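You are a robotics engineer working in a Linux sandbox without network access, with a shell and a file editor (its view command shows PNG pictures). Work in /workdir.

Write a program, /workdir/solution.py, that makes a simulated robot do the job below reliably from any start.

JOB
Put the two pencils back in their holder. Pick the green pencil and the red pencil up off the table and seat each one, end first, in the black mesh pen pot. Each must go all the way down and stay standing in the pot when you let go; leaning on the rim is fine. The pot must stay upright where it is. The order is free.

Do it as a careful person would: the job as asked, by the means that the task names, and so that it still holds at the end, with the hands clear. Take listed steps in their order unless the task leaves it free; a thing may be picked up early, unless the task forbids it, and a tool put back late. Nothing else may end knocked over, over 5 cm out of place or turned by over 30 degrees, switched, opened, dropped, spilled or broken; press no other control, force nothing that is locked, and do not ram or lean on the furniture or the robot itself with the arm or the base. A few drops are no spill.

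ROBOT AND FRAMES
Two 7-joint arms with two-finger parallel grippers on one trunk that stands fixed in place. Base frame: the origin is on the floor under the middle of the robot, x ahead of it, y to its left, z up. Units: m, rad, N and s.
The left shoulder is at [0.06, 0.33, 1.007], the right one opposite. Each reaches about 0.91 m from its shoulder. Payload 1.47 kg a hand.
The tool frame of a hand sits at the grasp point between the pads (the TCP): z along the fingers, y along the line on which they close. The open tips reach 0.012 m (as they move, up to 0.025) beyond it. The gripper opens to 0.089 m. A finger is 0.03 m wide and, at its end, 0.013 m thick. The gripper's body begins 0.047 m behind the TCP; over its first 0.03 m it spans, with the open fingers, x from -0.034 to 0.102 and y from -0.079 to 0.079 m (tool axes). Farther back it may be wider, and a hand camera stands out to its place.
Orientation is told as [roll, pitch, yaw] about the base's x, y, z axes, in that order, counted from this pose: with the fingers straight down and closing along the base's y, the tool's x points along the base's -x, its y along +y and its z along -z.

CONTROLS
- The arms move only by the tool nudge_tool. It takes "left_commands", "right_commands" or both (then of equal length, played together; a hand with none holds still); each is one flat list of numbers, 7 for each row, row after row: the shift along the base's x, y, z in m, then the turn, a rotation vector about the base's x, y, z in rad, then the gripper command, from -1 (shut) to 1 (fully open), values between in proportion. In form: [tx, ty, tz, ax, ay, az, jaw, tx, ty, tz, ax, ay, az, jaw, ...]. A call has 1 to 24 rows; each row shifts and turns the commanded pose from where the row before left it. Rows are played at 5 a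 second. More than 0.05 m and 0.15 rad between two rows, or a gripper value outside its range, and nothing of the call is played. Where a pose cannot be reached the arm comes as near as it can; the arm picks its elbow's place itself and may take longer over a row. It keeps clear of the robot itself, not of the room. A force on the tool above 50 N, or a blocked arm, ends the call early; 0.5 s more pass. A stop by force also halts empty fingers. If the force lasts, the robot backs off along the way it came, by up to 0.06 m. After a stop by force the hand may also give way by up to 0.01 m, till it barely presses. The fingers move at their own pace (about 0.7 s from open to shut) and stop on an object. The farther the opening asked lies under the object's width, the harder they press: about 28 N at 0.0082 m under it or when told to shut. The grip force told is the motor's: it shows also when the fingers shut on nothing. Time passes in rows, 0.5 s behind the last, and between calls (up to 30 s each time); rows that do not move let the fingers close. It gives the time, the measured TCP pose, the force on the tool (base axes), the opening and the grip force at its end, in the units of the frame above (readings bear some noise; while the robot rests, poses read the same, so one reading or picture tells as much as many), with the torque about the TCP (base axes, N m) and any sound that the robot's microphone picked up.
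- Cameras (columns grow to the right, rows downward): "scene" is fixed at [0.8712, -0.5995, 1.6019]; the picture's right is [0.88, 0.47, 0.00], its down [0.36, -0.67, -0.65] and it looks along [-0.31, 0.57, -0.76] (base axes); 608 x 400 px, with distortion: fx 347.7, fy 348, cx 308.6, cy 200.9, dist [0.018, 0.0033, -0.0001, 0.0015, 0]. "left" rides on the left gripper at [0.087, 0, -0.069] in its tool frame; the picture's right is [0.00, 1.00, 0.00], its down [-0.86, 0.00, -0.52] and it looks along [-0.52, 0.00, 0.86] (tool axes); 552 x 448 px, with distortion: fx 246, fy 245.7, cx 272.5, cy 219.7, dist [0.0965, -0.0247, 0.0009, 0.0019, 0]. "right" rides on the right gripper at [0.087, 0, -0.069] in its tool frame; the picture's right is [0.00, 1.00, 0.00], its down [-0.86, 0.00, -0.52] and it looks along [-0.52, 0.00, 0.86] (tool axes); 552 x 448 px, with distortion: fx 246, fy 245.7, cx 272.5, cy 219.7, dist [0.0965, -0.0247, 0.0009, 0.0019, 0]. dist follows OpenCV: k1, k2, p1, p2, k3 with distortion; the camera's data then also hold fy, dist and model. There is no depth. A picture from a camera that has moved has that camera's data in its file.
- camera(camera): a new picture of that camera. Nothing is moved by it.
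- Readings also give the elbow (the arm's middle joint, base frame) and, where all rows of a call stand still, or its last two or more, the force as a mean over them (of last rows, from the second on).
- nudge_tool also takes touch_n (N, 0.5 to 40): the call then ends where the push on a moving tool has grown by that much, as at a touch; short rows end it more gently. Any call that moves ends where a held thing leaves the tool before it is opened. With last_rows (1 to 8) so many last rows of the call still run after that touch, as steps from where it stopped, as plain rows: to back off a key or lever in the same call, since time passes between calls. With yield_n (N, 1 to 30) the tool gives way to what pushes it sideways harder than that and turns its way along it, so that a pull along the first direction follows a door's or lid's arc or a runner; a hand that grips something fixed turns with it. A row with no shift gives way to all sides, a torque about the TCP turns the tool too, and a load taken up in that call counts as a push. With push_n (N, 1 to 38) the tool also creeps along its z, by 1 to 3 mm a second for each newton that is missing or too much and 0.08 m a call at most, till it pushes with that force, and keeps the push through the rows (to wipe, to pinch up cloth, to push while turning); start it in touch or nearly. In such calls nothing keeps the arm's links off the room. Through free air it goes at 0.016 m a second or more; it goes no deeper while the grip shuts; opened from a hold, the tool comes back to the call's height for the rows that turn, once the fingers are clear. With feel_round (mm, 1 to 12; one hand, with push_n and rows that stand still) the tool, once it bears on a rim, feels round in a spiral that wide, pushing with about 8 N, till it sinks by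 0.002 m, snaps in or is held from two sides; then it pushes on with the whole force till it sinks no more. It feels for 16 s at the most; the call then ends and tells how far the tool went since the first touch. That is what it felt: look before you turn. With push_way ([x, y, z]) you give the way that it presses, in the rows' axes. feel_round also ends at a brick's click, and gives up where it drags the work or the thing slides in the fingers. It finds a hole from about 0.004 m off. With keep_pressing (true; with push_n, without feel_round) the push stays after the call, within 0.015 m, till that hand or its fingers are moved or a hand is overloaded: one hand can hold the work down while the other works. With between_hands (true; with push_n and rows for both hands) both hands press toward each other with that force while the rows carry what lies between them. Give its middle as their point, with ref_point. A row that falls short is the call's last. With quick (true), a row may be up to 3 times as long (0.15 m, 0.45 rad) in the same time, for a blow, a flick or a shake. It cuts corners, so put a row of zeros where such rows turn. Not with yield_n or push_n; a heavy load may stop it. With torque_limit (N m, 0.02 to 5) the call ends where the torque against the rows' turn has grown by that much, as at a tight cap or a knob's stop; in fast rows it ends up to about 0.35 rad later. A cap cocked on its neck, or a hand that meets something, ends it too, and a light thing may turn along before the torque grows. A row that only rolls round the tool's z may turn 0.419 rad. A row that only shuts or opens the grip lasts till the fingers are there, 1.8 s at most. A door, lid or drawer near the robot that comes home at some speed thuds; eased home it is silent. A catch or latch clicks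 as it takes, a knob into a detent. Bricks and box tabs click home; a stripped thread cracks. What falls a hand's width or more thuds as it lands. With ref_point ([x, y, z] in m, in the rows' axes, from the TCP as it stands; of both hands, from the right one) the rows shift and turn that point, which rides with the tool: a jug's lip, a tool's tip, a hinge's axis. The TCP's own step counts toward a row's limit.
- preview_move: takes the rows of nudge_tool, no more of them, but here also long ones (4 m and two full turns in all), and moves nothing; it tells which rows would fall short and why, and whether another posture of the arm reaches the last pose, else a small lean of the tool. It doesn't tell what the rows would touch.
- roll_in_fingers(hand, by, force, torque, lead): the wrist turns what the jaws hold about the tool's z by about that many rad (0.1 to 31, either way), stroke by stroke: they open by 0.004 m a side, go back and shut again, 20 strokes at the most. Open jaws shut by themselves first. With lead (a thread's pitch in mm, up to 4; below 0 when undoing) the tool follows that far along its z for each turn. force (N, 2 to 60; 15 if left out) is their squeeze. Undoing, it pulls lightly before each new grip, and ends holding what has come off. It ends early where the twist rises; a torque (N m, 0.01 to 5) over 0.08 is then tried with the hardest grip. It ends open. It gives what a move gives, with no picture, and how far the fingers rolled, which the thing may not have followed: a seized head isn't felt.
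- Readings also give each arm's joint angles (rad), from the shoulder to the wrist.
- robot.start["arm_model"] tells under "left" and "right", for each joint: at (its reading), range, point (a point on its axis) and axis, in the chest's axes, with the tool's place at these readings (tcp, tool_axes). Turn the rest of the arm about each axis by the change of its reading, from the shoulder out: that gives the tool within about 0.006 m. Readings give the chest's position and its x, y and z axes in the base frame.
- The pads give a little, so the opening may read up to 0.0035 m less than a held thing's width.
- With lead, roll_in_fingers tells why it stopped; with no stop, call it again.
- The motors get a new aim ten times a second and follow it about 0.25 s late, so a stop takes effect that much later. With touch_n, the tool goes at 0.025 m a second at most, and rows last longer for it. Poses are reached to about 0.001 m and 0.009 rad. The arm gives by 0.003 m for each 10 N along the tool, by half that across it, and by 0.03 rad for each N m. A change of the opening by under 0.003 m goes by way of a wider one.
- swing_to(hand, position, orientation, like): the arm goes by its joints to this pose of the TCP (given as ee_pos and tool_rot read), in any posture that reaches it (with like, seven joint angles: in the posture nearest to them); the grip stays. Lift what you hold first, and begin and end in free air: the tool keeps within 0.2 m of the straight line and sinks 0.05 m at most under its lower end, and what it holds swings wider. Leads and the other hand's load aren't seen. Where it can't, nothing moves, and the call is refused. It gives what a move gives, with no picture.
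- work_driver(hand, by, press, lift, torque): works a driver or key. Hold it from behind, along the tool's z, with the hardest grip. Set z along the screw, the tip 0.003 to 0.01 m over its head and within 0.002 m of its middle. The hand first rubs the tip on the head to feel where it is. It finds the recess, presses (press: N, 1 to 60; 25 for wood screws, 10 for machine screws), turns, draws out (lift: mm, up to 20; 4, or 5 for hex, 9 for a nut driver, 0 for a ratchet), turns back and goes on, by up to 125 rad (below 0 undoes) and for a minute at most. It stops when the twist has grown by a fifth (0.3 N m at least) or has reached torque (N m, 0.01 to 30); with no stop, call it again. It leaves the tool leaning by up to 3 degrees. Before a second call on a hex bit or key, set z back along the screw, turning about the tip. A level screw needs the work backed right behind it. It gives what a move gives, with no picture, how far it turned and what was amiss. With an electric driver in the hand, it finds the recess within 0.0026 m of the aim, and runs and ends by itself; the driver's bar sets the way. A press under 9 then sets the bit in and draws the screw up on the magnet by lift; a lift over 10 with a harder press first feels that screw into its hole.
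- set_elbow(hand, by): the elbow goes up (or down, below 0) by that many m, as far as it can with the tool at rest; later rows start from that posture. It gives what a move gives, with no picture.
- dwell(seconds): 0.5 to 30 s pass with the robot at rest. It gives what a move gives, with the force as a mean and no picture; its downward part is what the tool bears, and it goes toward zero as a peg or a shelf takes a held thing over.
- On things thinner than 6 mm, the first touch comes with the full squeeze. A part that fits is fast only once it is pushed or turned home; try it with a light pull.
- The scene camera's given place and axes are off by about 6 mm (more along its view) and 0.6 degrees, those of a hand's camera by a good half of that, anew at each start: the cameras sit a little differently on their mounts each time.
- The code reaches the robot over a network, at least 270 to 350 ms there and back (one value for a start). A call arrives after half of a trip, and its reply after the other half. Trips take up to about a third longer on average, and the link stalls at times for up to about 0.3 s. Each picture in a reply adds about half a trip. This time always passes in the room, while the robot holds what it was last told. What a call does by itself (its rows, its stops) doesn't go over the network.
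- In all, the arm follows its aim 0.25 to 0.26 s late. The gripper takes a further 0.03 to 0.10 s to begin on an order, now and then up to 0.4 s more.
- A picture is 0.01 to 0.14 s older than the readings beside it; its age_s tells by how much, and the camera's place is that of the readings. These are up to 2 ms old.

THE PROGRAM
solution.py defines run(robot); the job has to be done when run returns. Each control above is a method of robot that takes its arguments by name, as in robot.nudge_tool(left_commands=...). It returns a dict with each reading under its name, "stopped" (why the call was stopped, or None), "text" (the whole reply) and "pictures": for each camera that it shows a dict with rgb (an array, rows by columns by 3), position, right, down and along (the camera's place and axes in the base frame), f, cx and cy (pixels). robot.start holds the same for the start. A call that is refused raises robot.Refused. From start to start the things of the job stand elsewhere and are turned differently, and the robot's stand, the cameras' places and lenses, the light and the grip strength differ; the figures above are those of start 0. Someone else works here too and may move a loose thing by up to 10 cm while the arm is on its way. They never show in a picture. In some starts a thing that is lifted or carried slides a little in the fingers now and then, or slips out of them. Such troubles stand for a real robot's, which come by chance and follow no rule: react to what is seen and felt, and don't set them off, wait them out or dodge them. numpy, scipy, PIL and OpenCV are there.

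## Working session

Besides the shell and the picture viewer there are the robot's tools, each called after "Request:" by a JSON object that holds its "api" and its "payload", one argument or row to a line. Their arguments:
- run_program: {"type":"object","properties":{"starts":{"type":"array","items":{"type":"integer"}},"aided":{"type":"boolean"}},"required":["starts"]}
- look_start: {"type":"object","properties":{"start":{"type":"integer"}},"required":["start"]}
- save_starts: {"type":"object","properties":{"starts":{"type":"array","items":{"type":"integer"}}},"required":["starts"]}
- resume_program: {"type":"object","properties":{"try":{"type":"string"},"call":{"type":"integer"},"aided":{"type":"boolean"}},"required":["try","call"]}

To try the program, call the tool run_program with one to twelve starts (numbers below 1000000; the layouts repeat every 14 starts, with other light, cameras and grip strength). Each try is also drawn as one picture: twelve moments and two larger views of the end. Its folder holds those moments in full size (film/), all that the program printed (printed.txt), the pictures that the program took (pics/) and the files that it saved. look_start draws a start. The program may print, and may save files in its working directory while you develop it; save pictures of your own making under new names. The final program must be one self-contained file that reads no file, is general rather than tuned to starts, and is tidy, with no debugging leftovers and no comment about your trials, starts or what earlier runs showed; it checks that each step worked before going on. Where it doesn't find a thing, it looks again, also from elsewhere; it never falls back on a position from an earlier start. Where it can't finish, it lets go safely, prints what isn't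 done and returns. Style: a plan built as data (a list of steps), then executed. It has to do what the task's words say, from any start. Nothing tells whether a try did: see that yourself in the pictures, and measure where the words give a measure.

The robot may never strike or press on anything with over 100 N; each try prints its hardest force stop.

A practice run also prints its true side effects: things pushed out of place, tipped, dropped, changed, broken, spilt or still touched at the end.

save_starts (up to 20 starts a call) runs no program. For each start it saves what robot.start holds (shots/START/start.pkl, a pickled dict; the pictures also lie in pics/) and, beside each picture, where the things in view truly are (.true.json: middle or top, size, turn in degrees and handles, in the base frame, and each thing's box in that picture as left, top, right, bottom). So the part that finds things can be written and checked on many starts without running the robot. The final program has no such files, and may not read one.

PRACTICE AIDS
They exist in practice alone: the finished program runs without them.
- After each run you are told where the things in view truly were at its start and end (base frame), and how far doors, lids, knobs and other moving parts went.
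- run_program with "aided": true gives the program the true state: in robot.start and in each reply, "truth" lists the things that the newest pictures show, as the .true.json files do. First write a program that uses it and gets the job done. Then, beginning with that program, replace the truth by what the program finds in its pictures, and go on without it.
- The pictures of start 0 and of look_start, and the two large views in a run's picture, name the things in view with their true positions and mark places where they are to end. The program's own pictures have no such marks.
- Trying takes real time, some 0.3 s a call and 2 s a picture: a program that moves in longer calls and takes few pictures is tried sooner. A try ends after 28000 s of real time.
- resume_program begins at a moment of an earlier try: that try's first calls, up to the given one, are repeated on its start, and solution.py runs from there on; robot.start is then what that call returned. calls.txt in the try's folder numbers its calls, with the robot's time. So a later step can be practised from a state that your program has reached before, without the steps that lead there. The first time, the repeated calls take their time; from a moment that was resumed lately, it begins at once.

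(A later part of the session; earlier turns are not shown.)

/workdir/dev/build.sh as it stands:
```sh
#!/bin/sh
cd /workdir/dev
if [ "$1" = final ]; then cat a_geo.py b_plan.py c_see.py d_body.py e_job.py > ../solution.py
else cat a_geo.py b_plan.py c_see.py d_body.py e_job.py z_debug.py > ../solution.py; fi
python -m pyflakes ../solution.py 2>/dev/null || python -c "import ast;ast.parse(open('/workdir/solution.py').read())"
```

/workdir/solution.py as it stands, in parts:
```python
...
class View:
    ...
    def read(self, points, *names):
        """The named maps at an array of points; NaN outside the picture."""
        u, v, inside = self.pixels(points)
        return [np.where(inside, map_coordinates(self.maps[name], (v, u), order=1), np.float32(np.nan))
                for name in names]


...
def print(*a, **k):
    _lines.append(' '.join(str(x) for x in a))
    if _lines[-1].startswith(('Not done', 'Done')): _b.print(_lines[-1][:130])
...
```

View /workdir/runs/020_start86/film.png

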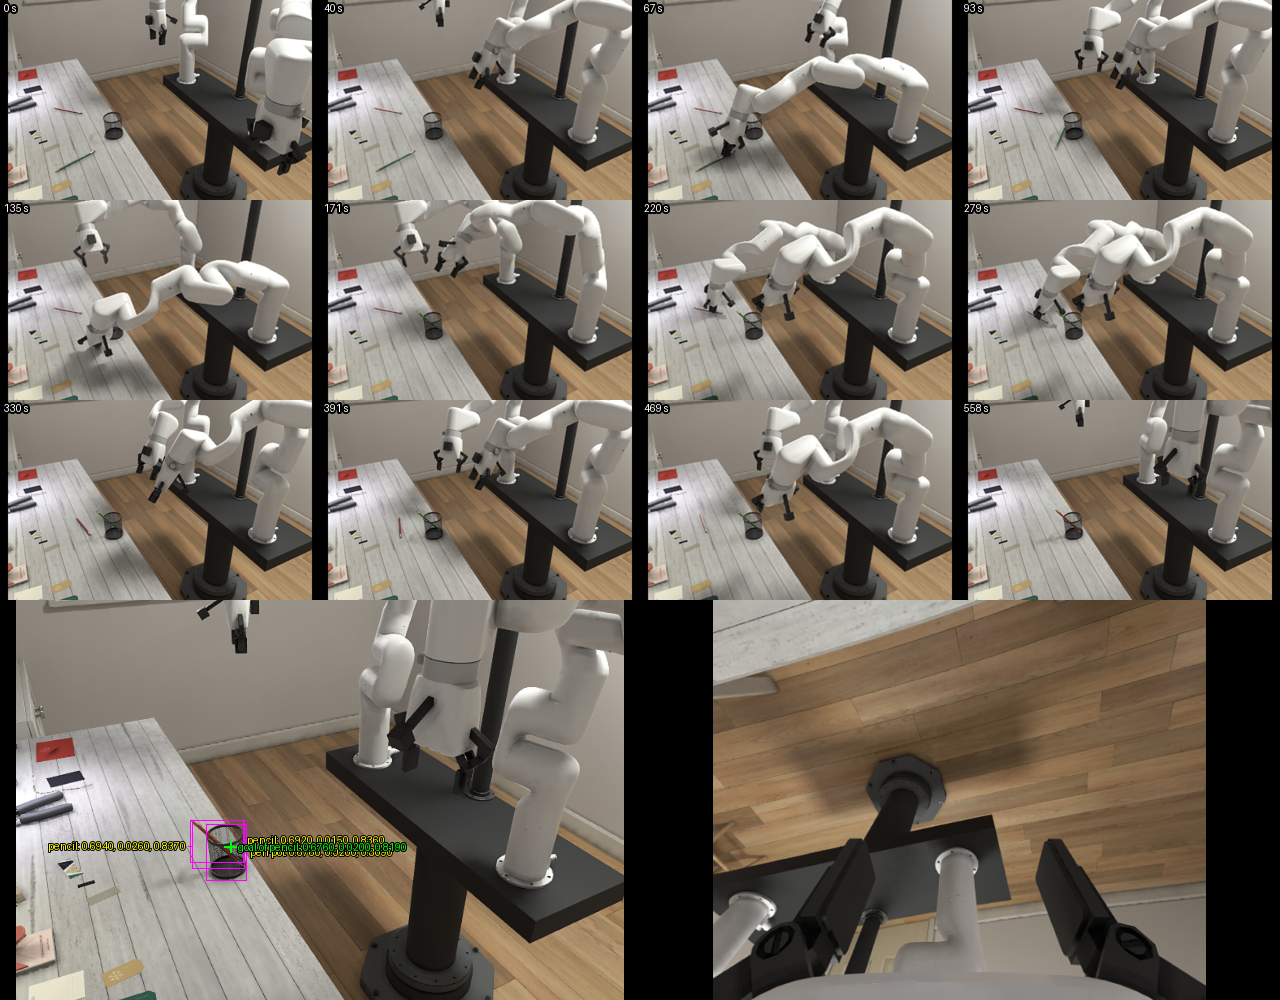

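```bash
cd /workdir/dev; ./build.sh final; cd ..; wc -l solution.py; python - <<'E'
import ast,re,collections
s=open('solution.py').read(); t=ast.parse(s)
names=set()
for n in ast.walk(t):
    if isinstance(n,(ast.FunctionDef,ast.ClassDef)): names.add(n.name)
    elif isinstance(n,ast.Name): names.add(n.id)
    elif isinstance(n,ast.Attribute) and isinstance(n.ctx,ast.Store): names.add(n.attr)
    elif isinstance(n,ast.alias): names.add(n.name.split('.')[-1])
c=collections.Counter(re.findall(r'\w+',s))
print('once:',[n for n in names if c[n]==1])
for f in ast.walk(t):
    if isinstance(f,ast.FunctionDef):
        st={n.id for n in ast.walk(f) if isinstance(n,ast.Name) and isinstance(n.ctx,ast.Store)}|{a.arg for a in f.args.args}
        ld={n.id for n in ast.walk(f) if isinstance(n,ast.Name) and isinstance(n.ctx,ast.Load)}
        u=st-ld-{'_','self'}
        if u: print(f.name,u)
E
grep -n -i "truth\|open(\|pickle\|debug\|start [0-9]\|trial" solution.py
```

```text
1468 solution.py
once: ['tuple', 'map', 'reversed', 'numpy', 'Exception', 'slice']
pose {'world'}
carry {'colour'}
release {'colour'}
```

Request:
{"api": "run_program", "payload": {
  "starts": [100,101,102,103,104,105,106,107,108,109,110,111],
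  "aided": false
}}

```text
start 100: the program ran to its end; ended at 205 s after 76 calls; force stops 0; side effects: none; picture: runs/021_start100/film.png
truly, at the start (base frame, m): pencil middle [0.869, 0.117, 0.764], turned 16.0 degrees; pen pot middle [0.676, 0.02, 0.809], turned 20.0 degrees; pencil middle [0.827, -0.281, 0.764], turned -46.0 degrees
truly, at the end (base frame, m): pencil middle [0.682, 0.005, 0.835], turned 103.0 degrees; pen pot middle [0.676, 0.02, 0.809], turned 20.0 degrees; pencil middle [0.678, 0.036, 0.835], turned -114.0 degrees
truly, parts that move: corner rounder lever turns from 0 (shut) to 16 (open) degrees: -0 at the start, -0 to -0 on the way, -0 at the end; corner rounder punch slides from 0 (shut) to 7 (open) mm: -0 at the start, -0 to -0 on the way, -0 at the end; finished flipbook cover turns from 0 (shut) to 160 (open) degrees: -0 at the start, -0 to -0 on the way, -0 at the end; punch pliers handle turns from 0 (shut) to 19 (open) degrees: -0 at the start, -0 to -0 on the way, -0 at the end; closure flap turns from 0 (shut) to 178 (open) degrees: 163 at the start, 163 to 163 on the way, 163 at the end; finished flipbook flap turns from -8 (shut) to 150 (open) degrees: -0 at the start, -0 to -0 on the way, -0 at the end
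green pencil: choose_seat
green pencil: approach
green pencil: take
green pencil: carry
green pencil: aim
green pencil: lower
green pencil: release
green pencil: confirm_standing
red pencil: choose_seat
red pencil: approach
red pencil: take
red pencil: carry
red pencil: aim
red pencil: lower
red pencil: release
red pencil: confirm_standing
Done: both pencils stand in the pot.

start 101: the program ran to its end; ended at 223 s after 88 calls; force stops 0; side effects: none; picture: runs/021_start101/film.png
truly, at the start (base frame, m): pencil middle [0.687, 0.066, 0.764], turned -54.0 degrees; pen pot middle [0.784, -0.25, 0.809], turned 135.0 degrees; pencil middle [0.765, -0.416, 0.764], turned 94.0 degrees
truly, at the end (base frame, m): pencil middle [0.797, -0.245, 0.838], turned -122.0 degrees; pen pot middle [0.784, -0.25, 0.809], turned 135.0 degrees; pencil middle [0.793, -0.235, 0.836], turned 35.0 degrees
truly, parts that move: punch pliers handle turns from 0 (shut) to 19 (open) degrees: -0 at the start, -0 to -0 on the way, -0 at the end; closure flap turns from 0 (shut) to 178 (open) degrees: 163 at the start, 163 to 163 on the way, 163 at the end; finished flipbook flap turns from -8 (shut) to 150 (open) degrees: -0 at the start, -0 to -0 on the way, -0 at the end; finished flipbook cover turns from 0 (shut) to 160 (open) degrees: -0 at the start, -0 to -0 on the way, -0 at the end; corner rounder lever turns from 0 (shut) to 16 (open) degrees: -0 at the start, -0 to -0 on the way, -0 at the end
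red pencil: choose_seat
red pencil: approach
red pencil: take
red pencil: carry
red pencil: aim
red pencil: lower
red pencil: release
red pencil: confirm_standing
green pencil: choose_seat
green pencil: approach
green pencil: take
green pencil: carry
green pencil: aim
green pencil: lower
green pencil: release
green pencil: confirm_standing
Done: both pencils stand in the pot.

start 102: the program ran to its end; ended at 237 s after 90 calls; force stops 0; side effects: none; picture: runs/021_start102/film.png
truly, at the start (base frame, m): pencil middle [0.657, 0.25, 0.764], turned 74.0 degrees; pen pot middle [0.633, -0.003, 0.809], turned 16.0 degrees; pencil middle [0.678, -0.301, 0.764], turned 87.0 degrees
truly, at the end (base frame, m): pencil middle [0.645, -0.013, 0.835], turned 146.0 degrees; pen pot middle [0.633, -0.003, 0.809], turned 16.0 degrees; pencil middle [0.649, -0.006, 0.835], turned 146.0 degrees
truly, parts that move: punch pliers handle turns from 0 (shut) to 19 (open) degrees: -0 at the start, -0 to -0 on the way, -0 at the end; closure flap turns from 0 (shut) to 178 (open) degrees: 163 at the start, 163 to 163 on the way, 163 at the end
green pencil: choose_seat
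green pencil: approach
green pencil: take
green pencil: carry
green pencil: aim
green pencil: lower
Setback: the pencil is not in the fingers
red pencil: choose_seat
red pencil: approach
red pencil: take
red pencil: carry
Setback: stopped in row 7 (right hand): the held thing left the tool; the commanded pose is now the measured one
red pencil: choose_seat
red pencil: approach
red pencil: take
red pencil: carry
red pencil: aim
red pencil: lower
red pencil: release
red pencil: confirm_standing
Done: both pencils stand in the pot.

start 103: the program ran to its end; ended at 176 s after 68 calls; force stops 0; side effects: none; picture: runs/021_start103/film.png
truly, at the start (base frame, m): pencil middle [0.711, 0.044, 0.764], turned -178.0 degrees; pen pot middle [0.681, -0.048, 0.809], turned -154.0 degrees; pencil middle [0.58, -0.066, 0.764], turned -87.0 degrees
truly, at the end (base frame, m): pencil middle [0.696, -0.041, 0.836], turned 26.0 degrees; pen pot middle [0.681, -0.048, 0.809], turned -154.0 degrees; pencil middle [0.692, -0.031, 0.837], turned 20.0 degrees
truly, parts that move: corner rounder lever turns from 0 (shut) to 16 (open) degrees: -0 at the start, -0 to -0 on the way, -0 at the end; corner rounder punch slides from 0 (shut) to 7 (open) mm: -0 at the start, -0 to -0 on the way, -0 at the end; finished flipbook cover turns from 0 (shut) to 160 (open) degrees: -0 at the start, -0 to -0 on the way, -0 at the end
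green pencil: choose_seat
green pencil: approach
green pencil: take
green pencil: carry
green pencil: aim
green pencil: lower
green pencil: release
green pencil: confirm_standing
red pencil: choose_seat
red pencil: approach
red pencil: take
red pencil: carry
red pencil: aim
red pencil: lower
red pencil: release
red pencil: confirm_standing
Done: both pencils stand in the pot.

start 104: the program ran to its end; ended at 269 s after 108 calls; force stops 0; side effects: none; picture: runs/021_start104/film.png
truly, at the start (base frame, m): pencil middle [0.798, 0.051, 0.764], turned -49.0 degrees; pen pot middle [0.815, -0.165, 0.809], turned -41.0 degrees; pencil middle [0.686, -0.3, 0.764], turned 87.0 degrees
truly, at the end (base frame, m): pencil middle [0.833, -0.169, 0.836], turned -157.0 degrees; pen pot middle [0.815, -0.165, 0.809], turned -41.0 degrees; pencil middle [0.83, -0.158, 0.836], turned 17.0 degrees
truly, parts that move: corner rounder lever turns from 0 (shut) to 16 (open) degrees: -0 at the start, -0 to -0 on the way, -0 at the end; punch pliers handle turns from 0 (shut) to 19 (open) degrees: -0 at the start, -0 to -0 on the way, -0 at the end; finished flipbook cover turns from 0 (shut) to 160 (open) degrees: -0 at the start, -0 to -0 on the way, -0 at the end; finished flipbook flap turns from -8 (shut) to 150 (open) degrees: -0 at the start, -0 to -0 on the way, -0 at the end
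red pencil: choose_seat
red pencil: approach
red pencil: take
red pencil: carry
red pencil: aim
red pencil: lower
red pencil: release
red pencil: confirm_standing
green pencil: choose_relay
green pencil: approach
green pencil: take
green pencil: lay_down
green pencil: release
green pencil: confirm_lying
green pencil: choose_seat
green pencil: approach
green pencil: take
green pencil: carry
green pencil: aim
green pencil: lower
green pencil: release
green pencil: confirm_standing
Done: both pencils stand in the pot.

start 105: the program ran to its end; ended at 231 s after 90 calls; force stops 0; side effects: none; picture: runs/021_start105/film.png
truly, at the start (base frame, m): pencil middle [0.828, 0.205, 0.764], turned 54.0 degrees; pen pot middle [0.677, -0.076, 0.809], turned 87.0 degrees; pencil middle [0.816, -0.319, 0.764], turned 133.0 degrees
truly, at the end (base frame, m): pencil middle [0.694, -0.079, 0.836], turned -161.0 degrees; pen pot middle [0.677, -0.076, 0.809], turned 87.0 degrees; pencil middle [0.691, -0.068, 0.836], turned 24.0 degrees
truly, parts that move: punch pliers handle turns from 0 (shut) to 19 (open) degrees: -0 at the start, -0 to -0 on the way, -0 at the end; finished flipbook cover turns from 0 (shut) to 160 (open) degrees: -0 at the start, -0 to -0 on the way, -0 at the end; finished flipbook flap turns from -8 (shut) to 150 (open) degrees: -0 at the start, -0 to -0 on the way, -0 at the end; closure flap turns from 0 (shut) to 178 (open) degrees: 163 at the start, 163 to 163 on the way, 163 at the end; white flipbook page turns from 0 (shut) to 125 (open) degrees: -0 at the start, -0 to -0 on the way, -0 at the end; corner rounder lever turns from 0 (shut) to 16 (open) degrees: -0 at the start, -0 to -0 on the way, -0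 at the end; corner rounder punch slides from 0 (shut) to 7 (open) mm: -0 at the start, -0 to -0 on the way, -0 at the end
red pencil: choose_seat
red pencil: approach
red pencil: take
red pencil: carry
red pencil: aim
red pencil: lower
red pencil: release
red pencil: confirm_standing
green pencil: choose_seat
green pencil: approach
green pencil: take
green pencil: carry
green pencil: aim
green pencil: lower
green pencil: release
green pencil: confirm_standing
Done: both pencils stand in the pot.

start 106: the program ran to its end; ended at 194 s after 72 calls; force stops 0; side effects: none; picture: runs/021_start106/film.png
truly, at the start (base frame, m): pencil middle [0.634, 0.236, 0.764], turned -35.0 degrees; pen pot middle [0.78, 0.13, 0.809], turned 24.0 degrees; pencil middle [0.673, -0.357, 0.764], turned -143.0 degrees
truly, at the end (base frame, m): pencil middle [0.796, 0.131, 0.835], turned 171.0 degrees; pen pot middle [0.78, 0.13, 0.809], turned 24.0 degrees; pencil middle [0.795, 0.117, 0.836], turned -179.0 degrees
truly, parts that move: corner rounder lever turns from 0 (shut) to 16 (open) degrees: -0 at the start, -0 to -0 on the way, -0 at the end; corner rounder punch slides from 0 (shut) to 7 (open) mm: -0 at the start, -0 to -0 on the way, -0 at the end; punch pliers handle turns from 0 (shut) to 19 (open) degrees: -0 at the start, -0 to -0 on the way, -0 at the end; closure flap turns from 0 (shut) to 178 (open) degrees: 163 at the start, 163 to 163 on the way, 163 at the end; finished flipbook cover turns from 0 (shut) to 160 (open) degrees: -0 at the start, -0 to -0 on the way, -0 at the end
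green pencil: choose_seat
green pencil: approach
green pencil: take
green pencil: carry
green pencil: aim
green pencil: lower
green pencil: release
green pencil: confirm_standing
red pencil: choose_seat
red pencil: approach
red pencil: take
red pencil: carry
red pencil: aim
red pencil: lower
red pencil: release
red pencil: confirm_standing
Done: both pencils stand in the pot.

start 107: the program ran to its end; ended at 266 s after 101 calls; force stops 0; side effects: none; picture: runs/021_start107/film.png
truly, at the start (base frame, m): pencil middle [0.605, 0.185, 0.764], turned -101.0 degrees; pen pot middle [0.68, -0.018, 0.809], turned -154.0 degrees; pencil middle [0.709, -0.446, 0.764], turned 64.0 degrees
truly, at the end (base frame, m): pencil middle [0.692, -0.028, 0.836], turned -35.0 degrees; pen pot middle [0.68, -0.018, 0.809], turned -154.0 degrees; pencil middle [0.698, -0.021, 0.837], turned -39.0 degrees
truly, parts that move: corner rounder lever turns from 0 (shut) to 16 (open) degrees: -0 at the start, -0 to -0 on the way, -0 at the end; corner rounder punch slides from 0 (shut) to 7 (open) mm: -0 at the start, -0 to -0 on the way, -0 at the end; punch pliers handle turns from 0 (shut) to 19 (open) degrees: -0 at the start, -0 to -0 on the way, -0 at the end; closure flap turns from 0 (shut) to 178 (open) degrees: 163 at the start, 163 to 163 on the way, 163 at the end; finished flipbook cover turns from 0 (shut) to 160 (open) degrees: -0 at the start, -0 to -0 on the way, -0 at the end; finished flipbook flap turns from -8 (shut) to 150 (open) degrees: -0 at the start, -0 to -0 on the way, -0 at the end
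green pencil: choose_seat
green pencil: approach
green pencil: take
green pencil: carry
green pencil: aim
green pencil: lower
green pencil: release
green pencil: confirm_standing
red pencil: choose_seat
red pencil: approach
red pencil: take
red pencil: carry
Setback: stopped in row 13 (right hand): the held thing left the tool; the commanded pose is now the measured one
red pencil: choose_seat
red pencil: approach
red pencil: take
red pencil: carry
red pencil: aim
red pencil: lower
red pencil: release
red pencil: confirm_standing
Done: both pencils stand in the pot.

start 108: the program ran to its end; ended at 254 s after 96 calls; force stops 0; side effects: none; picture: runs/021_start108/film.png
truly, at the start (base frame, m): pencil middle [0.816, 0.239, 0.764], turned 35.0 degrees; pen pot middle [0.861, -0.162, 0.809], turned -10.0 degrees; pencil middle [0.735, -0.225, 0.764], turned -124.0 degrees
truly, at the end (base frame, m): pencil middle [0.875, -0.15, 0.837], turned 12.0 degrees; pen pot middle [0.861, -0.162, 0.809], turned -10.0 degrees; pencil middle [0.877, -0.157, 0.836], turned 12.0 degrees
truly, parts that move: corner rounder lever turns from 0 (shut) to 16 (open) degrees: -0 at the start, -0 to -0 on the way, -0 at the end; punch pliers handle turns from 0 (shut) to 19 (open) degrees: -0 at the start, -0 to -0 on the way, -0 at the end; finished flipbook cover turns from 0 (shut) to 160 (open) degrees: -0 at the start, -0 to -0 on the way, -0 at the end; finished flipbook flap turns from -8 (shut) to 150 (open) degrees: -0 at the start, -0 to -0 on the way, -0 at the end; corner rounder punch slides from 0 (shut) to 7 (open) mm: -0 at the start, -0 to -0 on the way, -0 at the end
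red pencil: choose_seat
red pencil: approach
red pencil: take
red pencil: carry
red pencil: aim
red pencil: lower
red pencil: release
red pencil: confirm_standing
green pencil: choose_relay
green pencil: approach
green pencil: take
green pencil: lay_down
green pencil: release
green pencil: confirm_lying
green pencil: choose_seat
green pencil: approach
green pencil: take
green pencil: carry
green pencil: aim
green pencil: lower
green pencil: release
green pencil: confirm_standing
Done: both pencils stand in the pot.

start 109: the program ran to its end; ended at 220 s after 90 calls; force stops 0; side effects: none; picture: runs/021_start109/film.png
truly, at the start (base frame, m): pencil middle [0.69, 0.08, 0.764], turned 154.0 degrees; pen pot middle [0.687, -0.147, 0.809], turned -6.0 degrees; pencil middle [0.571, -0.121, 0.764], turned 62.0 degrees
truly, at the end (base frame, m): pencil middle [0.696, -0.161, 0.836], turned -40.0 degrees; pen pot middle [0.687, -0.147, 0.809], turned -6.0 degrees; pencil middle [0.701, -0.156, 0.836], turned -40.0 degrees
truly, parts that move: corner rounder lever turns from 0 (shut) to 16 (open) degrees: -0 at the start, -0 to -0 on the way, -0 at the end; punch pliers handle turns from 0 (shut) to 19 (open) degrees: -0 at the start, -0 to -0 on the way, -0 at the end; corner rounder punch slides from 0 (shut) to 7 (open) mm: -0 at the start, -0 to -0 on the way, -0 at the end; finished flipbook cover turns from 0 (shut) to 160 (open) degrees: -0 at the start, -0 to -0 on the way, -0 at the end; finished flipbook flap turns from -8 (shut) to 150 (open) degrees: -0 at the start, -0 to -0 on the way, -0 at the end
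red pencil: choose_seat
red pencil: approach
red pencil: take
red pencil: carry
Setback: stopped in row 7 (right hand): the held thing left the tool; the commanded pose is now the measured one
red pencil: choose_seat
red pencil: approach
red pencil: take
red pencil: carry
red pencil: aim
red pencil: lower
red pencil: release
red pencil: confirm_standing
green pencil: choose_seat
green pencil: approach
green pencil: take
green pencil: carry
green pencil: aim
green pencil: lower
green pencil: release
green pencil: confirm_standing
Done: both pencils stand in the pot.

start 110: the program ran to its end; ended at 173 s after 67 calls; force stops 0; side effects: none; picture: runs/021_start110/film.png
truly, at the start (base frame, m): pencil middle [0.692, 0.172, 0.764], turned 132.0 degrees; pen pot middle [0.762, 0.01, 0.809], turned -37.0 degrees; pencil middle [0.781, -0.382, 0.764], turned -51.0 degrees
truly, at the end (base frame, m): pencil middle [0.775, -0.002, 0.836], turned -27.0 degrees; pen pot middle [0.762, 0.01, 0.809], turned -37.0 degrees; pencil middle [0.782, 0.02, 0.84], turned -174.0 degrees
truly, parts that move: corner rounder lever turns from 0 (shut) to 16 (open) degrees: -0 at the start, -0 to -0 on the way, -0 at the end; corner rounder punch slides from 0 (shut) to 7 (open) mm: -0 at the start, -0 to -0 on the way, -0 at the end; punch pliers handle turns from 0 (shut) to 19 (open) degrees: -0 at the start, -0 to -0 on the way, -0 at the end; closure flap turns from 0 (shut) to 178 (open) degrees: 163 at the start, 163 to 163 on the way, 163 at the end; finished flipbook cover turns from 0 (shut) to 160 (open) degrees: -0 at the start, -0 to -0 on the way, -0 at the end
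green pencil: choose_seat
green pencil: approach
green pencil: take
green pencil: carry
green pencil: aim
green pencil: lower
green pencil: release
green pencil: confirm_standing
red pencil: choose_seat
red pencil: approach
red pencil: take
red pencil: carry
red pencil: aim
red pencil: lower
red pencil: release
red pencil: confirm_standing
Done: both pencils stand in the pot.

start 111: the program ran to its end; ended at 227 s after 89 calls; force stops 0; side effects: none; picture: runs/021_start111/film.png
truly, at the start (base frame, m): pencil middle [0.689, 0.205, 0.764], turned -68.0 degrees; pen pot middle [0.744, -0.223, 0.809], turned 17.0 degrees; pencil middle [0.65, -0.262, 0.764], turned -91.0 degrees
truly, at the end (base frame, m): pencil middle [0.761, -0.227, 0.836], turned 138.0 degrees; pen pot middle [0.744, -0.223, 0.809], turned 17.0 degrees; pencil middle [0.752, -0.237, 0.836], turned -50.0 degrees
truly, parts that move: corner rounder lever turns from 0 (shut) to 16 (open) degrees: -0 at the start, -0 to -0 on the way, -0 at the end; punch pliers handle turns from 0 (shut) to 19 (open) degrees: -0 at the start, -0 to -0 on the way, -0 at the end; closure flap turns from 0 (shut) to 178 (open) degrees: 163 at the start, 163 to 163 on the way, 163 at the end; finished flipbook cover turns from 0 (shut) to 160 (open) degrees: -0 at the start, -0 to -0 on the way, -0 at the end; finished flipbook flap turns from -8 (shut) to 150 (open) degrees: -0 at the start, -0 to -0 on the way, -0 at the end; corner rounder punch slides from 0 (shut) to 7 (open) mm: -0 at the start, -0 to -0 on the way, -0 at the end
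red pencil: choose_seat
red pencil: approach
red pencil: take
red pencil: carry
Setback: stopped in row 15 (right hand): the held thing left the tool; the commanded pose is now the measured one
green pencil: choose_seat
green pencil: approach
green pencil: take
green pencil: carry
Setback: stopped in row 9 (left hand): the held thing left the tool; the commanded pose is now the measured one
green pencil: choose_seat
green pencil: approach
green pencil: take
green pencil: carry
green pencil: aim
green pencil: lower
green pencil: release
green pencil: confirm_standing
Done: both pencils stand in the pot.
```

```bash
cd /workdir; ls runs/021_start111 runs/021_start111/film | head -40; cat > dev/ends.py <<'E'
import sys,glob,cv2,numpy as np
T=[]
for d in sorted(glob.glob('/workdir/runs/'+sys.argv[1])):
    f=sorted(glob.glob(d+'/film/*'))[-1]; im=cv2.imread(f); h,w=im.shape[:2]
    im=im[int(h*.25):int(h*.9),int(w*.12):int(w*.62)]; im=cv2.resize(im,(400,342),interpolation=cv2.INTER_CUBIC)
    cv2.putText(im,d[-8:],(5,20),0,.6,(0,255,255),2); T.append(im)
while len(T)%4: T.append(T[0]*0)
cv2.imwrite('/workdir/dev/ends.png',np.vstack([np.hstack(T[i:i+4]) for i in range(0,len(T),4)]))
E
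python dev/ends.py '021_*'
```

```text
runs/021_start111:
calls.txt
film
film.png
pics
printed.txt
solution.py

runs/021_start111/film:
00_0s.png
01_24s.png
02_36s.png
03_55s.png
04_68s.png
05_90s.png
06_101s.png
07_127s.png
08_144s.png
09_177s.png
10_195s.png
11_227s.png
```

View /workdir/dev/ends.png

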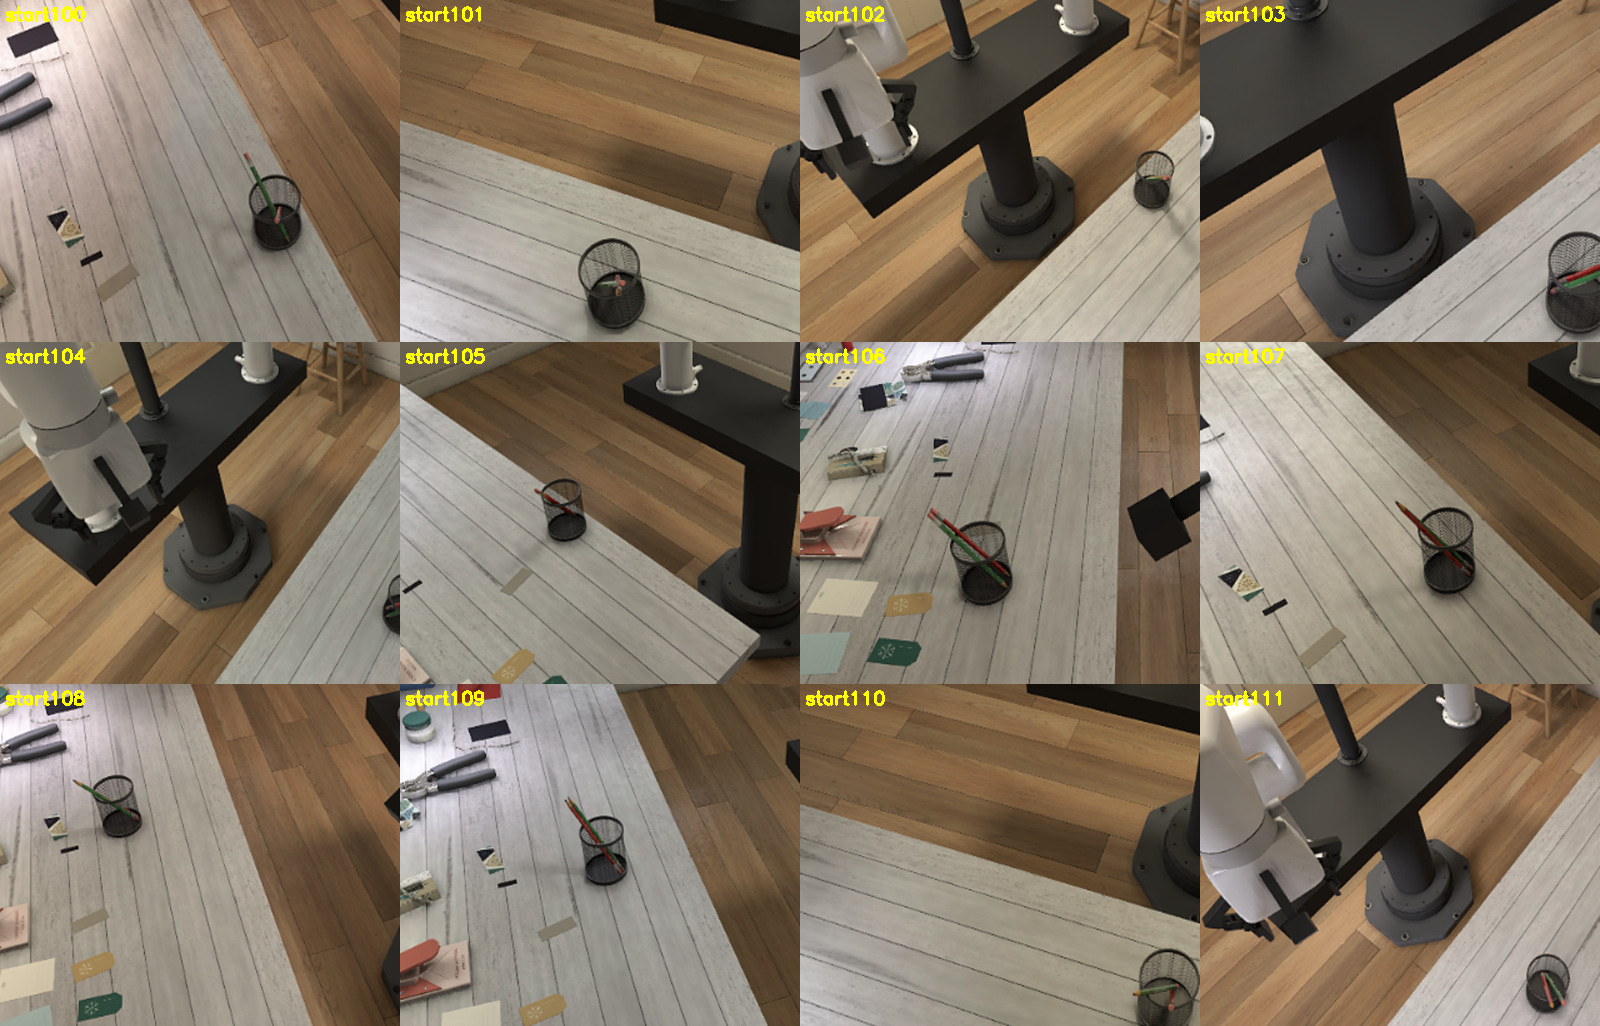

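Request:
{"api": "run_program", "payload": {
  "starts": [112,113,114,115,116,117,118,119,120,121,122,123],
  "aided": false
}}

```text
start 112: the program ran to its end; ended at 368 s after 155 calls; force stops 0; side effects: none; picture: runs/022_start112/film.png
truly, at the start (base frame, m): pencil middle [0.756, 0.19, 0.764], turned -33.0 degrees; pen pot middle [0.689, 0.055, 0.809], turned 91.0 degrees; pencil middle [0.815, -0.253, 0.764], turned 40.0 degrees
truly, at the end (base frame, m): pencil middle [0.702, 0.045, 0.836], turned -31.0 degrees; pen pot middle [0.689, 0.055, 0.809], turned 91.0 degrees; pencil middle [0.705, 0.052, 0.836], turned 148.0 degrees
truly, parts that move: corner rounder lever turns from 0 (shut) to 16 (open) degrees: -0 at the start, -0 to -0 on the way, -0 at the end; corner rounder punch slides from 0 (shut) to 7 (open) mm: -0 at the start, -0 to -0 on the way, -0 at the end; red ink pad lid turns from 0 (shut) to 150 (open) degrees: -0 at the start, -0 to -0 on the way, -0 at the end; punch pliers handle turns from 0 (shut) to 19 (open) degrees: -0 at the start, -0 to -0 on the way, -0 at the end; finished flipbook cover turns from 0 (shut) to 160 (open) degrees: -0 at the start, -0 to -0 on the way, -0 at the end; finished flipbook flap turns from -8 (shut) to 150 (open) degrees: -0 at the start, -0 to -0 on the way, -0 at the end
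green pencil: choose_seat
green pencil: approach
green pencil: take
green pencil: carry
Setback: stopped in row 1 (left hand): the held thing left the tool; the commanded pose is now the measured one
green pencil: choose_seat
green pencil: approach
green pencil: take
green pencil: carry
Setback: stopped in row 13 (left hand): the held thing left the tool; the commanded pose is now the measured one
green pencil: choose_relay
green pencil: approach
green pencil: take
green pencil: lay_down
Setback: stopped in row 1 (left hand): the held thing left the tool; the commanded pose is now the measured one
green pencil: choose_seat
green pencil: approach
green pencil: take
green pencil: carry
green pencil: aim
green pencil: lower
Setback: the pencil is not in the fingers
red pencil: choose_seat
red pencil: approach
red pencil: take
red pencil: carry
red pencil: aim
red pencil: lower
red pencil: release
red pencil: confirm_standing
Done: both pencils stand in the pot.

start 113: the program ran to its end; ended at 748 s after 293 calls; force stops 0; side effects: none; picture: runs/022_start113/film.png
truly, at the start (base frame, m): pencil middle [0.551, 0.291, 0.764], turned -99.0 degrees; pen pot middle [0.699, 0.185, 0.809], turned -32.0 degrees; pencil middle [0.659, -0.175, 0.764], turned -2.0 degrees
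truly, at the end (base frame, m): pencil middle [0.711, 0.184, 0.835], turned 165.0 degrees; pen pot middle [0.695, 0.184, 0.809], turned -30.0 degrees; pencil middle [0.709, 0.175, 0.835], turned 167.0 degrees
truly, parts that move: corner rounder lever turns from 0 (shut) to 16 (open) degrees: -0 at the start, -0 to -0 on the way, -0 at the end; corner rounder punch slides from 0 (shut) to 7 (open) mm: -0 at the start, -0 to -0 on the way, -0 at the end; punch pliers handle turns from 0 (shut) to 19 (open) degrees: -0 at the start, -0 to -0 on the way, -0 at the end; finished flipbook cover turns from 0 (shut) to 160 (open) degrees: -0 at the start, -0 to -0 on the way, -0 at the end; finished flipbook flap turns from -8 (shut) to 150 (open) degrees: -0 at the start, -0 to -0 on the way, -0 at the end; closure flap turns from 0 (shut) to 178 (open) degrees: 163 at the start, 163 to 163 on the way, 163 at the end
green pencil: choose_seat
green pencil: approach
green pencil: take
green pencil: carry
Setback: stopped in row 11 (left hand): the held thing left the tool; the commanded pose is now the measured one
green pencil: choose_seat
green pencil: approach
green pencil: take
green pencil: carry
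Setback: stopped in row 8 (left hand): the held thing left the tool; the commanded pose is now the measured one
green pencil: choose_seat
green pencil: approach
green pencil: take
green pencil: carry
green pencil: aim
green pencil: lower
Setback: the pencil is not in the fingers
green pencil: choose_relay
green pencil: approach
Setback: the way is out of reach
red pencil: choose_seat
red pencil: approach
red pencil: take
red pencil: carry
Setback: stopped in row 14 (right hand): the held thing left the tool; the commanded pose is now the measured one
green pencil: choose_relay
green pencil: approach
Setback: the way is out of reach
green pencil: choose_relay
green pencil: approach
green pencil: take
green pencil: lay_down
green pencil: release
green pencil: confirm_lying
green pencil: choose_seat
green pencil: approach
green pencil: take
green pencil: carry
green pencil: aim
green pencil: lower
green pencil: release
green pencil: confirm_standing
red pencil: choose_seat
red pencil: approach
red pencil: take
red pencil: carry
red pencil: aim
red pencil: lower
red pencil: release
red pencil: confirm_standing
Done: both pencils stand in the pot.

start 114: the program ran to its end; ended at 236 s after 92 calls; force stops 0; side effects: none; picture: runs/022_start114/film.png
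truly, at the start (base frame, m): pencil middle [0.869, 0.117, 0.764], turned 16.0 degrees; pen pot middle [0.676, 0.02, 0.809], turned 20.0 degrees; pencil middle [0.827, -0.281, 0.764], turned -46.0 degrees
truly, at the end (base frame, m): pencil middle [0.691, 0.024, 0.835], turned -157.0 degrees; pen pot middle [0.676, 0.02, 0.809], turned 20.0 degrees; pencil middle [0.686, 0.034, 0.835], turned -152.0 degrees
truly, parts that move: corner rounder lever turns from 0 (shut) to 16 (open) degrees: -0 at the start, -0 to -0 on the way, -0 at the end; finished flipbook cover turns from 0 (shut) to 160 (open) degrees: -0 at the start, -0 to -0 on the way, -0 at the end; finished flipbook flap turns from -8 (shut) to 150 (open) degrees: -0 at the start, -0 to -0 on the way, -0 at the end; punch pliers handle turns from 0 (shut) to 19 (open) degrees: -0 at the start, -0 to -0 on the way, -0 at the end; closure flap turns from 0 (shut) to 178 (open) degrees: 163 at the start, 163 to 163 on the way, 163 at the end
green pencil: choose_seat
green pencil: approach
green pencil: take
green pencil: carry
Setback: stopped in row 21 (left hand): the held thing left the tool; the commanded pose is now the measured one
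green pencil: choose_seat
green pencil: approach
green pencil: take
green pencil: carry
green pencil: aim
green pencil: lower
Setback: the pencil is not in the fingers
red pencil: choose_seat
red pencil: approach
red pencil: take
red pencil: carry
red pencil: aim
red pencil: lower
red pencil: release
red pencil: confirm_standing
Done: both pencils stand in the pot.

start 115: the program ran to its end; ended at 260 s after 95 calls; force stops 0; side effects: none; picture: runs/022_start115/film.png
truly, at the start (base frame, m): pencil middle [0.687, 0.066, 0.764], turned -54.0 degrees; pen pot middle [0.784, -0.25, 0.809], turned 135.0 degrees; pencil middle [0.765, -0.416, 0.764], turned 94.0 degrees
truly, at the end (base frame, m): pencil middle [0.799, -0.246, 0.835], turned -154.0 degrees; pen pot middle [0.784, -0.25, 0.809], turned 135.0 degrees; pencil middle [0.794, -0.236, 0.836], turned 32.0 degrees
truly, parts that move: punch pliers handle turns from 0 (shut) to 19 (open) degrees: -0 at the start, -0 to -0 on the way, -0 at the end; closure flap turns from 0 (shut) to 178 (open) degrees: 163 at the start, 163 to 163 on the way, 163 at the end; finished flipbook flap turns from -8 (shut) to 150 (open) degrees: -0 at the start, -0 to -0 on the way, -0 at the end; finished flipbook cover turns from 0 (shut) to 160 (open) degrees: -0 at the start, -0 to -0 on the way, -0 at the end; corner rounder lever turns from 0 (shut) to 16 (open) degrees: -0 at the start, -0 to -0 on the way, -0 at the end
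red pencil: choose_seat
red pencil: approach
red pencil: take
red pencil: carry
red pencil: aim
red pencil: lower
red pencil: release
red pencil: confirm_standing
green pencil: choose_relay
green pencil: approach
green pencil: take
green pencil: lay_down
green pencil: release
green pencil: confirm_lying
green pencil: choose_seat
green pencil: approach
green pencil: take
green pencil: carry
green pencil: aim
green pencil: lower
green pencil: release
green pencil: confirm_standing
Done: both pencils stand in the pot.

start 116: the program ran to its end; ended at 235 s after 93 calls; force stops 0; side effects: none; picture: runs/022_start116/film.png
truly, at the start (base frame, m): pencil middle [0.657, 0.25, 0.764], turned 74.0 degrees; pen pot middle [0.633, -0.003, 0.809], turned 16.0 degrees; pencil middle [0.678, -0.301, 0.764], turned 87.0 degrees
truly, at the end (base frame, m): pencil middle [0.651, -0.003, 0.836], turned -25.0 degrees; pen pot middle [0.633, -0.003, 0.809], turned 16.0 degrees; pencil middle [0.644, -0.014, 0.835], turned 152.0 degrees
truly, parts that move: corner rounder lever turns from 0 (shut) to 16 (open) degrees: -0 at the start, -0 to -0 on the way, -0 at the end; punch pliers handle turns from 0 (shut) to 19 (open) degrees: -0 at the start, -0 to -0 on the way, -0 at the end; closure flap turns from 0 (shut) to 178 (open) degrees: 163 at the start, 163 to 163 on the way, 163 at the end
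green pencil: choose_seat
green pencil: approach
green pencil: take
green pencil: carry
Setback: stopped in row 1 (left hand): the held thing left the tool; the commanded pose is now the measured one
green pencil: choose_seat
green pencil: approach
green pencil: take
green pencil: carry
green pencil: aim
green pencil: lower
green pencil: release
green pencil: confirm_standing
red pencil: choose_seat
red pencil: approach
red pencil: take
red pencil: carry
red pencil: aim
red pencil: lower
red pencil: release
red pencil: confirm_standing
Done: both pencils stand in the pot.

start 117: the program ran to its end; ended at 169 s after 67 calls; force stops 0; side effects: none; picture: runs/022_start117/film.png
truly, at the start (base frame, m): pencil middle [0.711, 0.044, 0.764], turned -178.0 degrees; pen pot middle [0.681, -0.048, 0.809], turned -154.0 degrees; pencil middle [0.58, -0.066, 0.764], turned -87.0 degrees
truly, at the end (base frame, m): pencil middle [0.692, -0.035, 0.836], turned 60.0 degrees; pen pot middle [0.681, -0.048, 0.809], turned -154.0 degrees; pencil middle [0.684, -0.026, 0.842], turned 22.0 degrees
truly, parts that move: corner rounder lever turns from 0 (shut) to 16 (open) degrees: -0 at the start, -0 to -0 on the way, -0 at the end; corner rounder punch slides from 0 (shut) to 7 (open) mm: -0 at the start, -0 to -0 on the way, -0 at the end; finished flipbook cover turns from 0 (shut) to 160 (open) degrees: -0 at the start, -0 to -0 on the way, -0 at the end
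green pencil: choose_seat
green pencil: approach
green pencil: take
green pencil: carry
green pencil: aim
green pencil: lower
green pencil: release
green pencil: confirm_standing
red pencil: choose_seat
red pencil: approach
red pencil: take
red pencil: carry
red pencil: aim
red pencil: lower
red pencil: release
red pencil: confirm_standing
Done: both pencils stand in the pot.

start 118: the program ran to its end; ended at 372 s after 140 calls; force stops 0; side effects: none; picture: runs/022_start118/film.png
truly, at the start (base frame, m): pencil middle [0.798, 0.051, 0.764], turned -49.0 degrees; pen pot middle [0.815, -0.165, 0.809], turned -41.0 degrees; pencil middle [0.686, -0.3, 0.764], turned 87.0 degrees
truly, at the end (base frame, m): pencil middle [0.831, -0.167, 0.835], turned -165.0 degrees; pen pot middle [0.815, -0.165, 0.809], turned -41.0 degrees; pencil middle [0.83, -0.16, 0.835], turned -165.0 degrees
truly, parts that move: corner rounder lever turns from 0 (shut) to 16 (open) degrees: -0 at the start, -0 to -0 on the way, -0 at the end; punch pliers handle turns from 0 (shut) to 19 (open) degrees: -0 at the start, -0 to -0 on the way, -0 at the end; finished flipbook cover turns from 0 (shut) to 160 (open) degrees: -0 at the start, -0 to -0 on the way, -0 at the end; corner rounder punch slides from 0 (shut) to 7 (open) mm: -0 at the start, -0 to -0 on the way, -0 at the end; closure flap turns from 0 (shut) to 178 (open) degrees: 163 at the start, 163 to 163 on the way, 163 at the end; finished flipbook flap turns from -8 (shut) to 150 (open) degrees: -0 at the start, -0 to -0 on the way, -0 at the end
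red pencil: choose_seat
red pencil: approach
red pencil: take
Setback: the pencil is not in the fingers
red pencil: choose_seat
red pencil: approach
red pencil: take
red pencil: carry
red pencil: aim
red pencil: lower
red pencil: release
red pencil: confirm_standing
green pencil: choose_relay
green pencil: approach
green pencil: take
green pencil: lay_down
green pencil: release
green pencil: confirm_lying
green pencil: choose_seat
green pencil: approach
green pencil: take
green pencil: carry
Setback: stopped in row 13 (right hand): the held thing left the tool; the commanded pose is now the measured one
green pencil: choose_seat
green pencil: approach
green pencil: take
green pencil: carry
green pencil: aim
green pencil: lower
green pencil: release
green pencil: confirm_standing
Done: both pencils stand in the pot.

start 119: the program ran to its end; ended at 570 s after 256 calls; force stops 0; side effects: none; picture: runs/022_start119/film.png
truly, at the start (base frame, m): pencil middle [0.828, 0.205, 0.764], turned 54.0 degrees; pen pot middle [0.677, -0.076, 0.809], turned 87.0 degrees; pencil middle [0.816, -0.319, 0.764], turned 133.0 degrees
truly, at the end (base frame, m): pencil middle [0.693, -0.074, 0.835], turned -153.0 degrees; pen pot middle [0.677, -0.076, 0.809], turned 87.0 degrees; pencil middle [0.689, -0.067, 0.835], turned -152.0 degrees
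truly, parts that move: punch pliers handle turns from 0 (shut) to 19 (open) degrees: -0 at the start, -0 to -0 on the way, -0 at the end; finished flipbook cover turns from 0 (shut) to 160 (open) degrees: -0 at the start, -0 to -0 on the way, -0 at the end; finished flipbook flap turns from -8 (shut) to 150 (open) degrees: -0 at the start, -0 to -0 on the way, -0 at the end; closure flap turns from 0 (shut) to 178 (open) degrees: 163 at the start, 163 to 163 on the way, 163 at the end; white flipbook page turns from 0 (shut) to 125 (open) degrees: -0 at the start, -0 to -0 on the way, -0 at the end; corner rounder lever turns from 0 (shut) to 16 (open) degrees: -0 at the start, -0 to -0 on the way, -0 at the end; brown flipbook page turns from 0 (shut) to 125 (open) degrees: -0 at the start, -0 to -0 on the way, -0 at the end; corner rounder punch slides from 0 (shut) to 7 (open) mm: -0 at the start, -0 to -0 on the way, -0 at the end
red pencil: choose_seat
red pencil: approach
red pencil: take
red pencil: carry
Setback: stopped in row 16 (right hand): the held thing left the tool; the commanded pose is now the measured one
red pencil: choose_seat
red pencil: approach
red pencil: take
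Setback: the pencil is not in the fingers
red pencil: choose_seat
red pencil: approach
red pencil: take
red pencil: carry
Setback: stopped in row 12 (right hand): the held thing left the tool; the commanded pose is now the measured one
red pencil: choose_seat
red pencil: approach
red pencil: take
Setback: the pencil is not in the fingers
red pencil: choose_seat
red pencil: approach
red pencil: take
Setback: the pencil is not in the fingers
red pencil: choose_seat
red pencil: approach
red pencil: take
red pencil: carry
Setback: stopped in row 8 (right hand): the held thing left the tool; the commanded pose is now the measured one
red pencil: choose_seat
red pencil: approach
red pencil: take
red pencil: carry
red pencil: aim
red pencil: lower
red pencil: release
red pencil: confirm_standing
green pencil: choose_seat
green pencil: approach
green pencil: take
green pencil: carry
green pencil: aim
green pencil: lower
green pencil: release
green pencil: confirm_standing
Done: both pencils stand in the pot.

start 120: the program ran to its end; ended at 196 s after 72 calls; force stops 0; side effects: none; picture: runs/022_start120/film.png
truly, at the start (base frame, m): pencil middle [0.634, 0.236, 0.764], turned -35.0 degrees; pen pot middle [0.78, 0.13, 0.809], turned 24.0 degrees; pencil middle [0.673, -0.357, 0.764], turned -143.0 degrees
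truly, at the end (base frame, m): pencil middle [0.793, 0.12, 0.836], turned 169.0 degrees; pen pot middle [0.78, 0.13, 0.809], turned 24.0 degrees; pencil middle [0.795, 0.131, 0.835], turned 173.0 degrees
truly, parts that move: corner rounder lever turns from 0 (shut) to 16 (open) degrees: -0 at the start, -0 to -0 on the way, -0 at the end; punch pliers handle turns from 0 (shut) to 19 (open) degrees: -0 at the start, -0 to -0 on the way, -0 at the end; closure flap turns from 0 (shut) to 178 (open) degrees: 163 at the start, 163 to 163 on the way, 163 at the end; finished flipbook cover turns from 0 (shut) to 160 (open) degrees: -0 at the start, -0 to -0 on the way, -0 at the end; finished flipbook flap turns from -8 (shut) to 150 (open) degrees: -0 at the start, -0 to -0 on the way, -0 at the end
green pencil: choose_seat
green pencil: approach
green pencil: take
green pencil: carry
green pencil: aim
green pencil: lower
green pencil: release
green pencil: confirm_standing
red pencil: choose_seat
red pencil: approach
red pencil: take
red pencil: carry
red pencil: aim
red pencil: lower
red pencil: release
red pencil: confirm_standing
Done: both pencils stand in the pot.

start 121: the program ran to its end; ended at 180 s after 68 calls; force stops 0; side effects: none; picture: runs/022_start121/film.png
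truly, at the start (base frame, m): pencil middle [0.605, 0.185, 0.764], turned -101.0 degrees; pen pot middle [0.68, -0.018, 0.809], turned -154.0 degrees; pencil middle [0.709, -0.446, 0.764], turned 64.0 degrees
truly, at the end (base frame, m): pencil middle [0.695, -0.023, 0.836], turned -29.0 degrees; pen pot middle [0.68, -0.018, 0.809], turned -154.0 degrees; pencil middle [0.69, -0.033, 0.836], turned 156.0 degrees
truly, parts that move: corner rounder lever turns from 0 (shut) to 16 (open) degrees: -0 at the start, -0 to -0 on the way, -0 at the end; corner rounder punch slides from 0 (shut) to 7 (open) mm: -0 at the start, -0 to -0 on the way, -0 at the end; punch pliers handle turns from 0 (shut) to 19 (open) degrees: -0 at the start, -0 to -0 on the way, -0 at the end; closure flap turns from 0 (shut) to 178 (open) degrees: 163 at the start, 163 to 163 on the way, 163 at the end
green pencil: choose_seat
green pencil: approach
green pencil: take
green pencil: carry
green pencil: aim
green pencil: lower
green pencil: release
green pencil: confirm_standing
red pencil: choose_seat
red pencil: approach
red pencil: take
red pencil: carry
red pencil: aim
red pencil: lower
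red pencil: release
red pencil: confirm_standing
Done: both pencils stand in the pot.

start 122: the program ran to its end; ended at 388 s after 145 calls; force stops 0; side effects: none; picture: runs/022_start122/film.png
truly, at the start (base frame, m): pencil middle [0.816, 0.239, 0.764], turned 35.0 degrees; pen pot middle [0.861, -0.162, 0.809], turned -10.0 degrees; pencil middle [0.735, -0.225, 0.764], turned -124.0 degrees
truly, at the end (base frame, m): pencil middle [0.868, -0.179, 0.836], turned 144.0 degrees; pen pot middle [0.861, -0.162, 0.809], turned -10.0 degrees; pencil middle [0.873, -0.174, 0.836], turned -37.0 degrees
truly, parts that move: corner rounder lever turns from 0 (shut) to 16 (open) degrees: -0 at the start, -0 to -0 on the way, -0 at the end; punch pliers handle turns from 0 (shut) to 19 (open) degrees: -0 at the start, -0 to -0 on the way, -0 at the end; finished flipbook cover turns from 0 (shut) to 160 (open) degrees: -0 at the start, -0 to -0 on the way, -0 at the end; finished flipbook flap turns from -8 (shut) to 150 (open) degrees: -0 at the start, -0 to -0 on the way, -0 at the end; closure flap turns from 0 (shut) to 178 (open) degrees: 163 at the start, 163 to 163 on the way, 163 at the end; corner rounder punch slides from 0 (shut) to 7 (open) mm: -0 at the start, -0 to -0 on the way, -0 at the end
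red pencil: choose_seat
red pencil: approach
red pencil: take
red pencil: carry
Setback: stopped in row 10 (right hand): the held thing left the tool; the commanded pose is now the measured one
red pencil: choose_seat
red pencil: approach
red pencil: take
red pencil: carry
red pencil: aim
red pencil: lower
red pencil: release
red pencil: confirm_standing
green pencil: choose_relay
green pencil: approach
green pencil: take
green pencil: lay_down
Setback: stopped in row 20 (left hand): the held thing left the tool; the commanded pose is now the measured one
green pencil: choose_relay
green pencil: approach
green pencil: take
green pencil: lay_down
green pencil: release
green pencil: confirm_lying
green pencil: choose_seat
green pencil: approach
green pencil: take
green pencil: carry
green pencil: aim
green pencil: lower
green pencil: release
green pencil: confirm_standing
Done: both pencils stand in the pot.

start 123: the program ran to its end; ended at 204 s after 74 calls; force stops 0; side effects: none; picture: runs/022_start123/film.png
truly, at the start (base frame, m): pencil middle [0.69, 0.08, 0.764], turned 154.0 degrees; pen pot middle [0.687, -0.147, 0.809], turned -6.0 degrees; pencil middle [0.571, -0.121, 0.764], turned 62.0 degrees
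truly, at the end (base frame, m): pencil middle [0.699, -0.131, 0.837], turned 16.0 degrees; pen pot middle [0.687, -0.147, 0.809], turned -6.0 degrees; pencil middle [0.701, -0.14, 0.835], turned -161.0 degrees
truly, parts that move: corner rounder lever turns from 0 (shut) to 16 (open) degrees: -0 at the start, -0 to -0 on the way, -0 at the end; finished flipbook cover turns from 0 (shut) to 160 (open) degrees: -0 at the start, -0 to -0 on the way, -0 at the end; finished flipbook flap turns from -8 (shut) to 150 (open) degrees: -0 at the start, -0 to -0 on the way, -0 at the end; punch pliers handle turns from 0 (shut) to 19 (open) degrees: -0 at the start, -0 to -0 on the way, -0 at the end; corner rounder punch slides from 0 (shut) to 7 (open) mm: -0 at the start, -0 to -0 on the way, -0 at the end
red pencil: choose_seat
red pencil: approach
red pencil: take
red pencil: carry
red pencil: aim
red pencil: lower
red pencil: release
red pencil: confirm_standing
green pencil: choose_seat
green pencil: approach
green pencil: take
green pencil: carry
green pencil: aim
green pencil: lower
green pencil: release
green pencil: confirm_standing
Done: both pencils stand in the pot.
```

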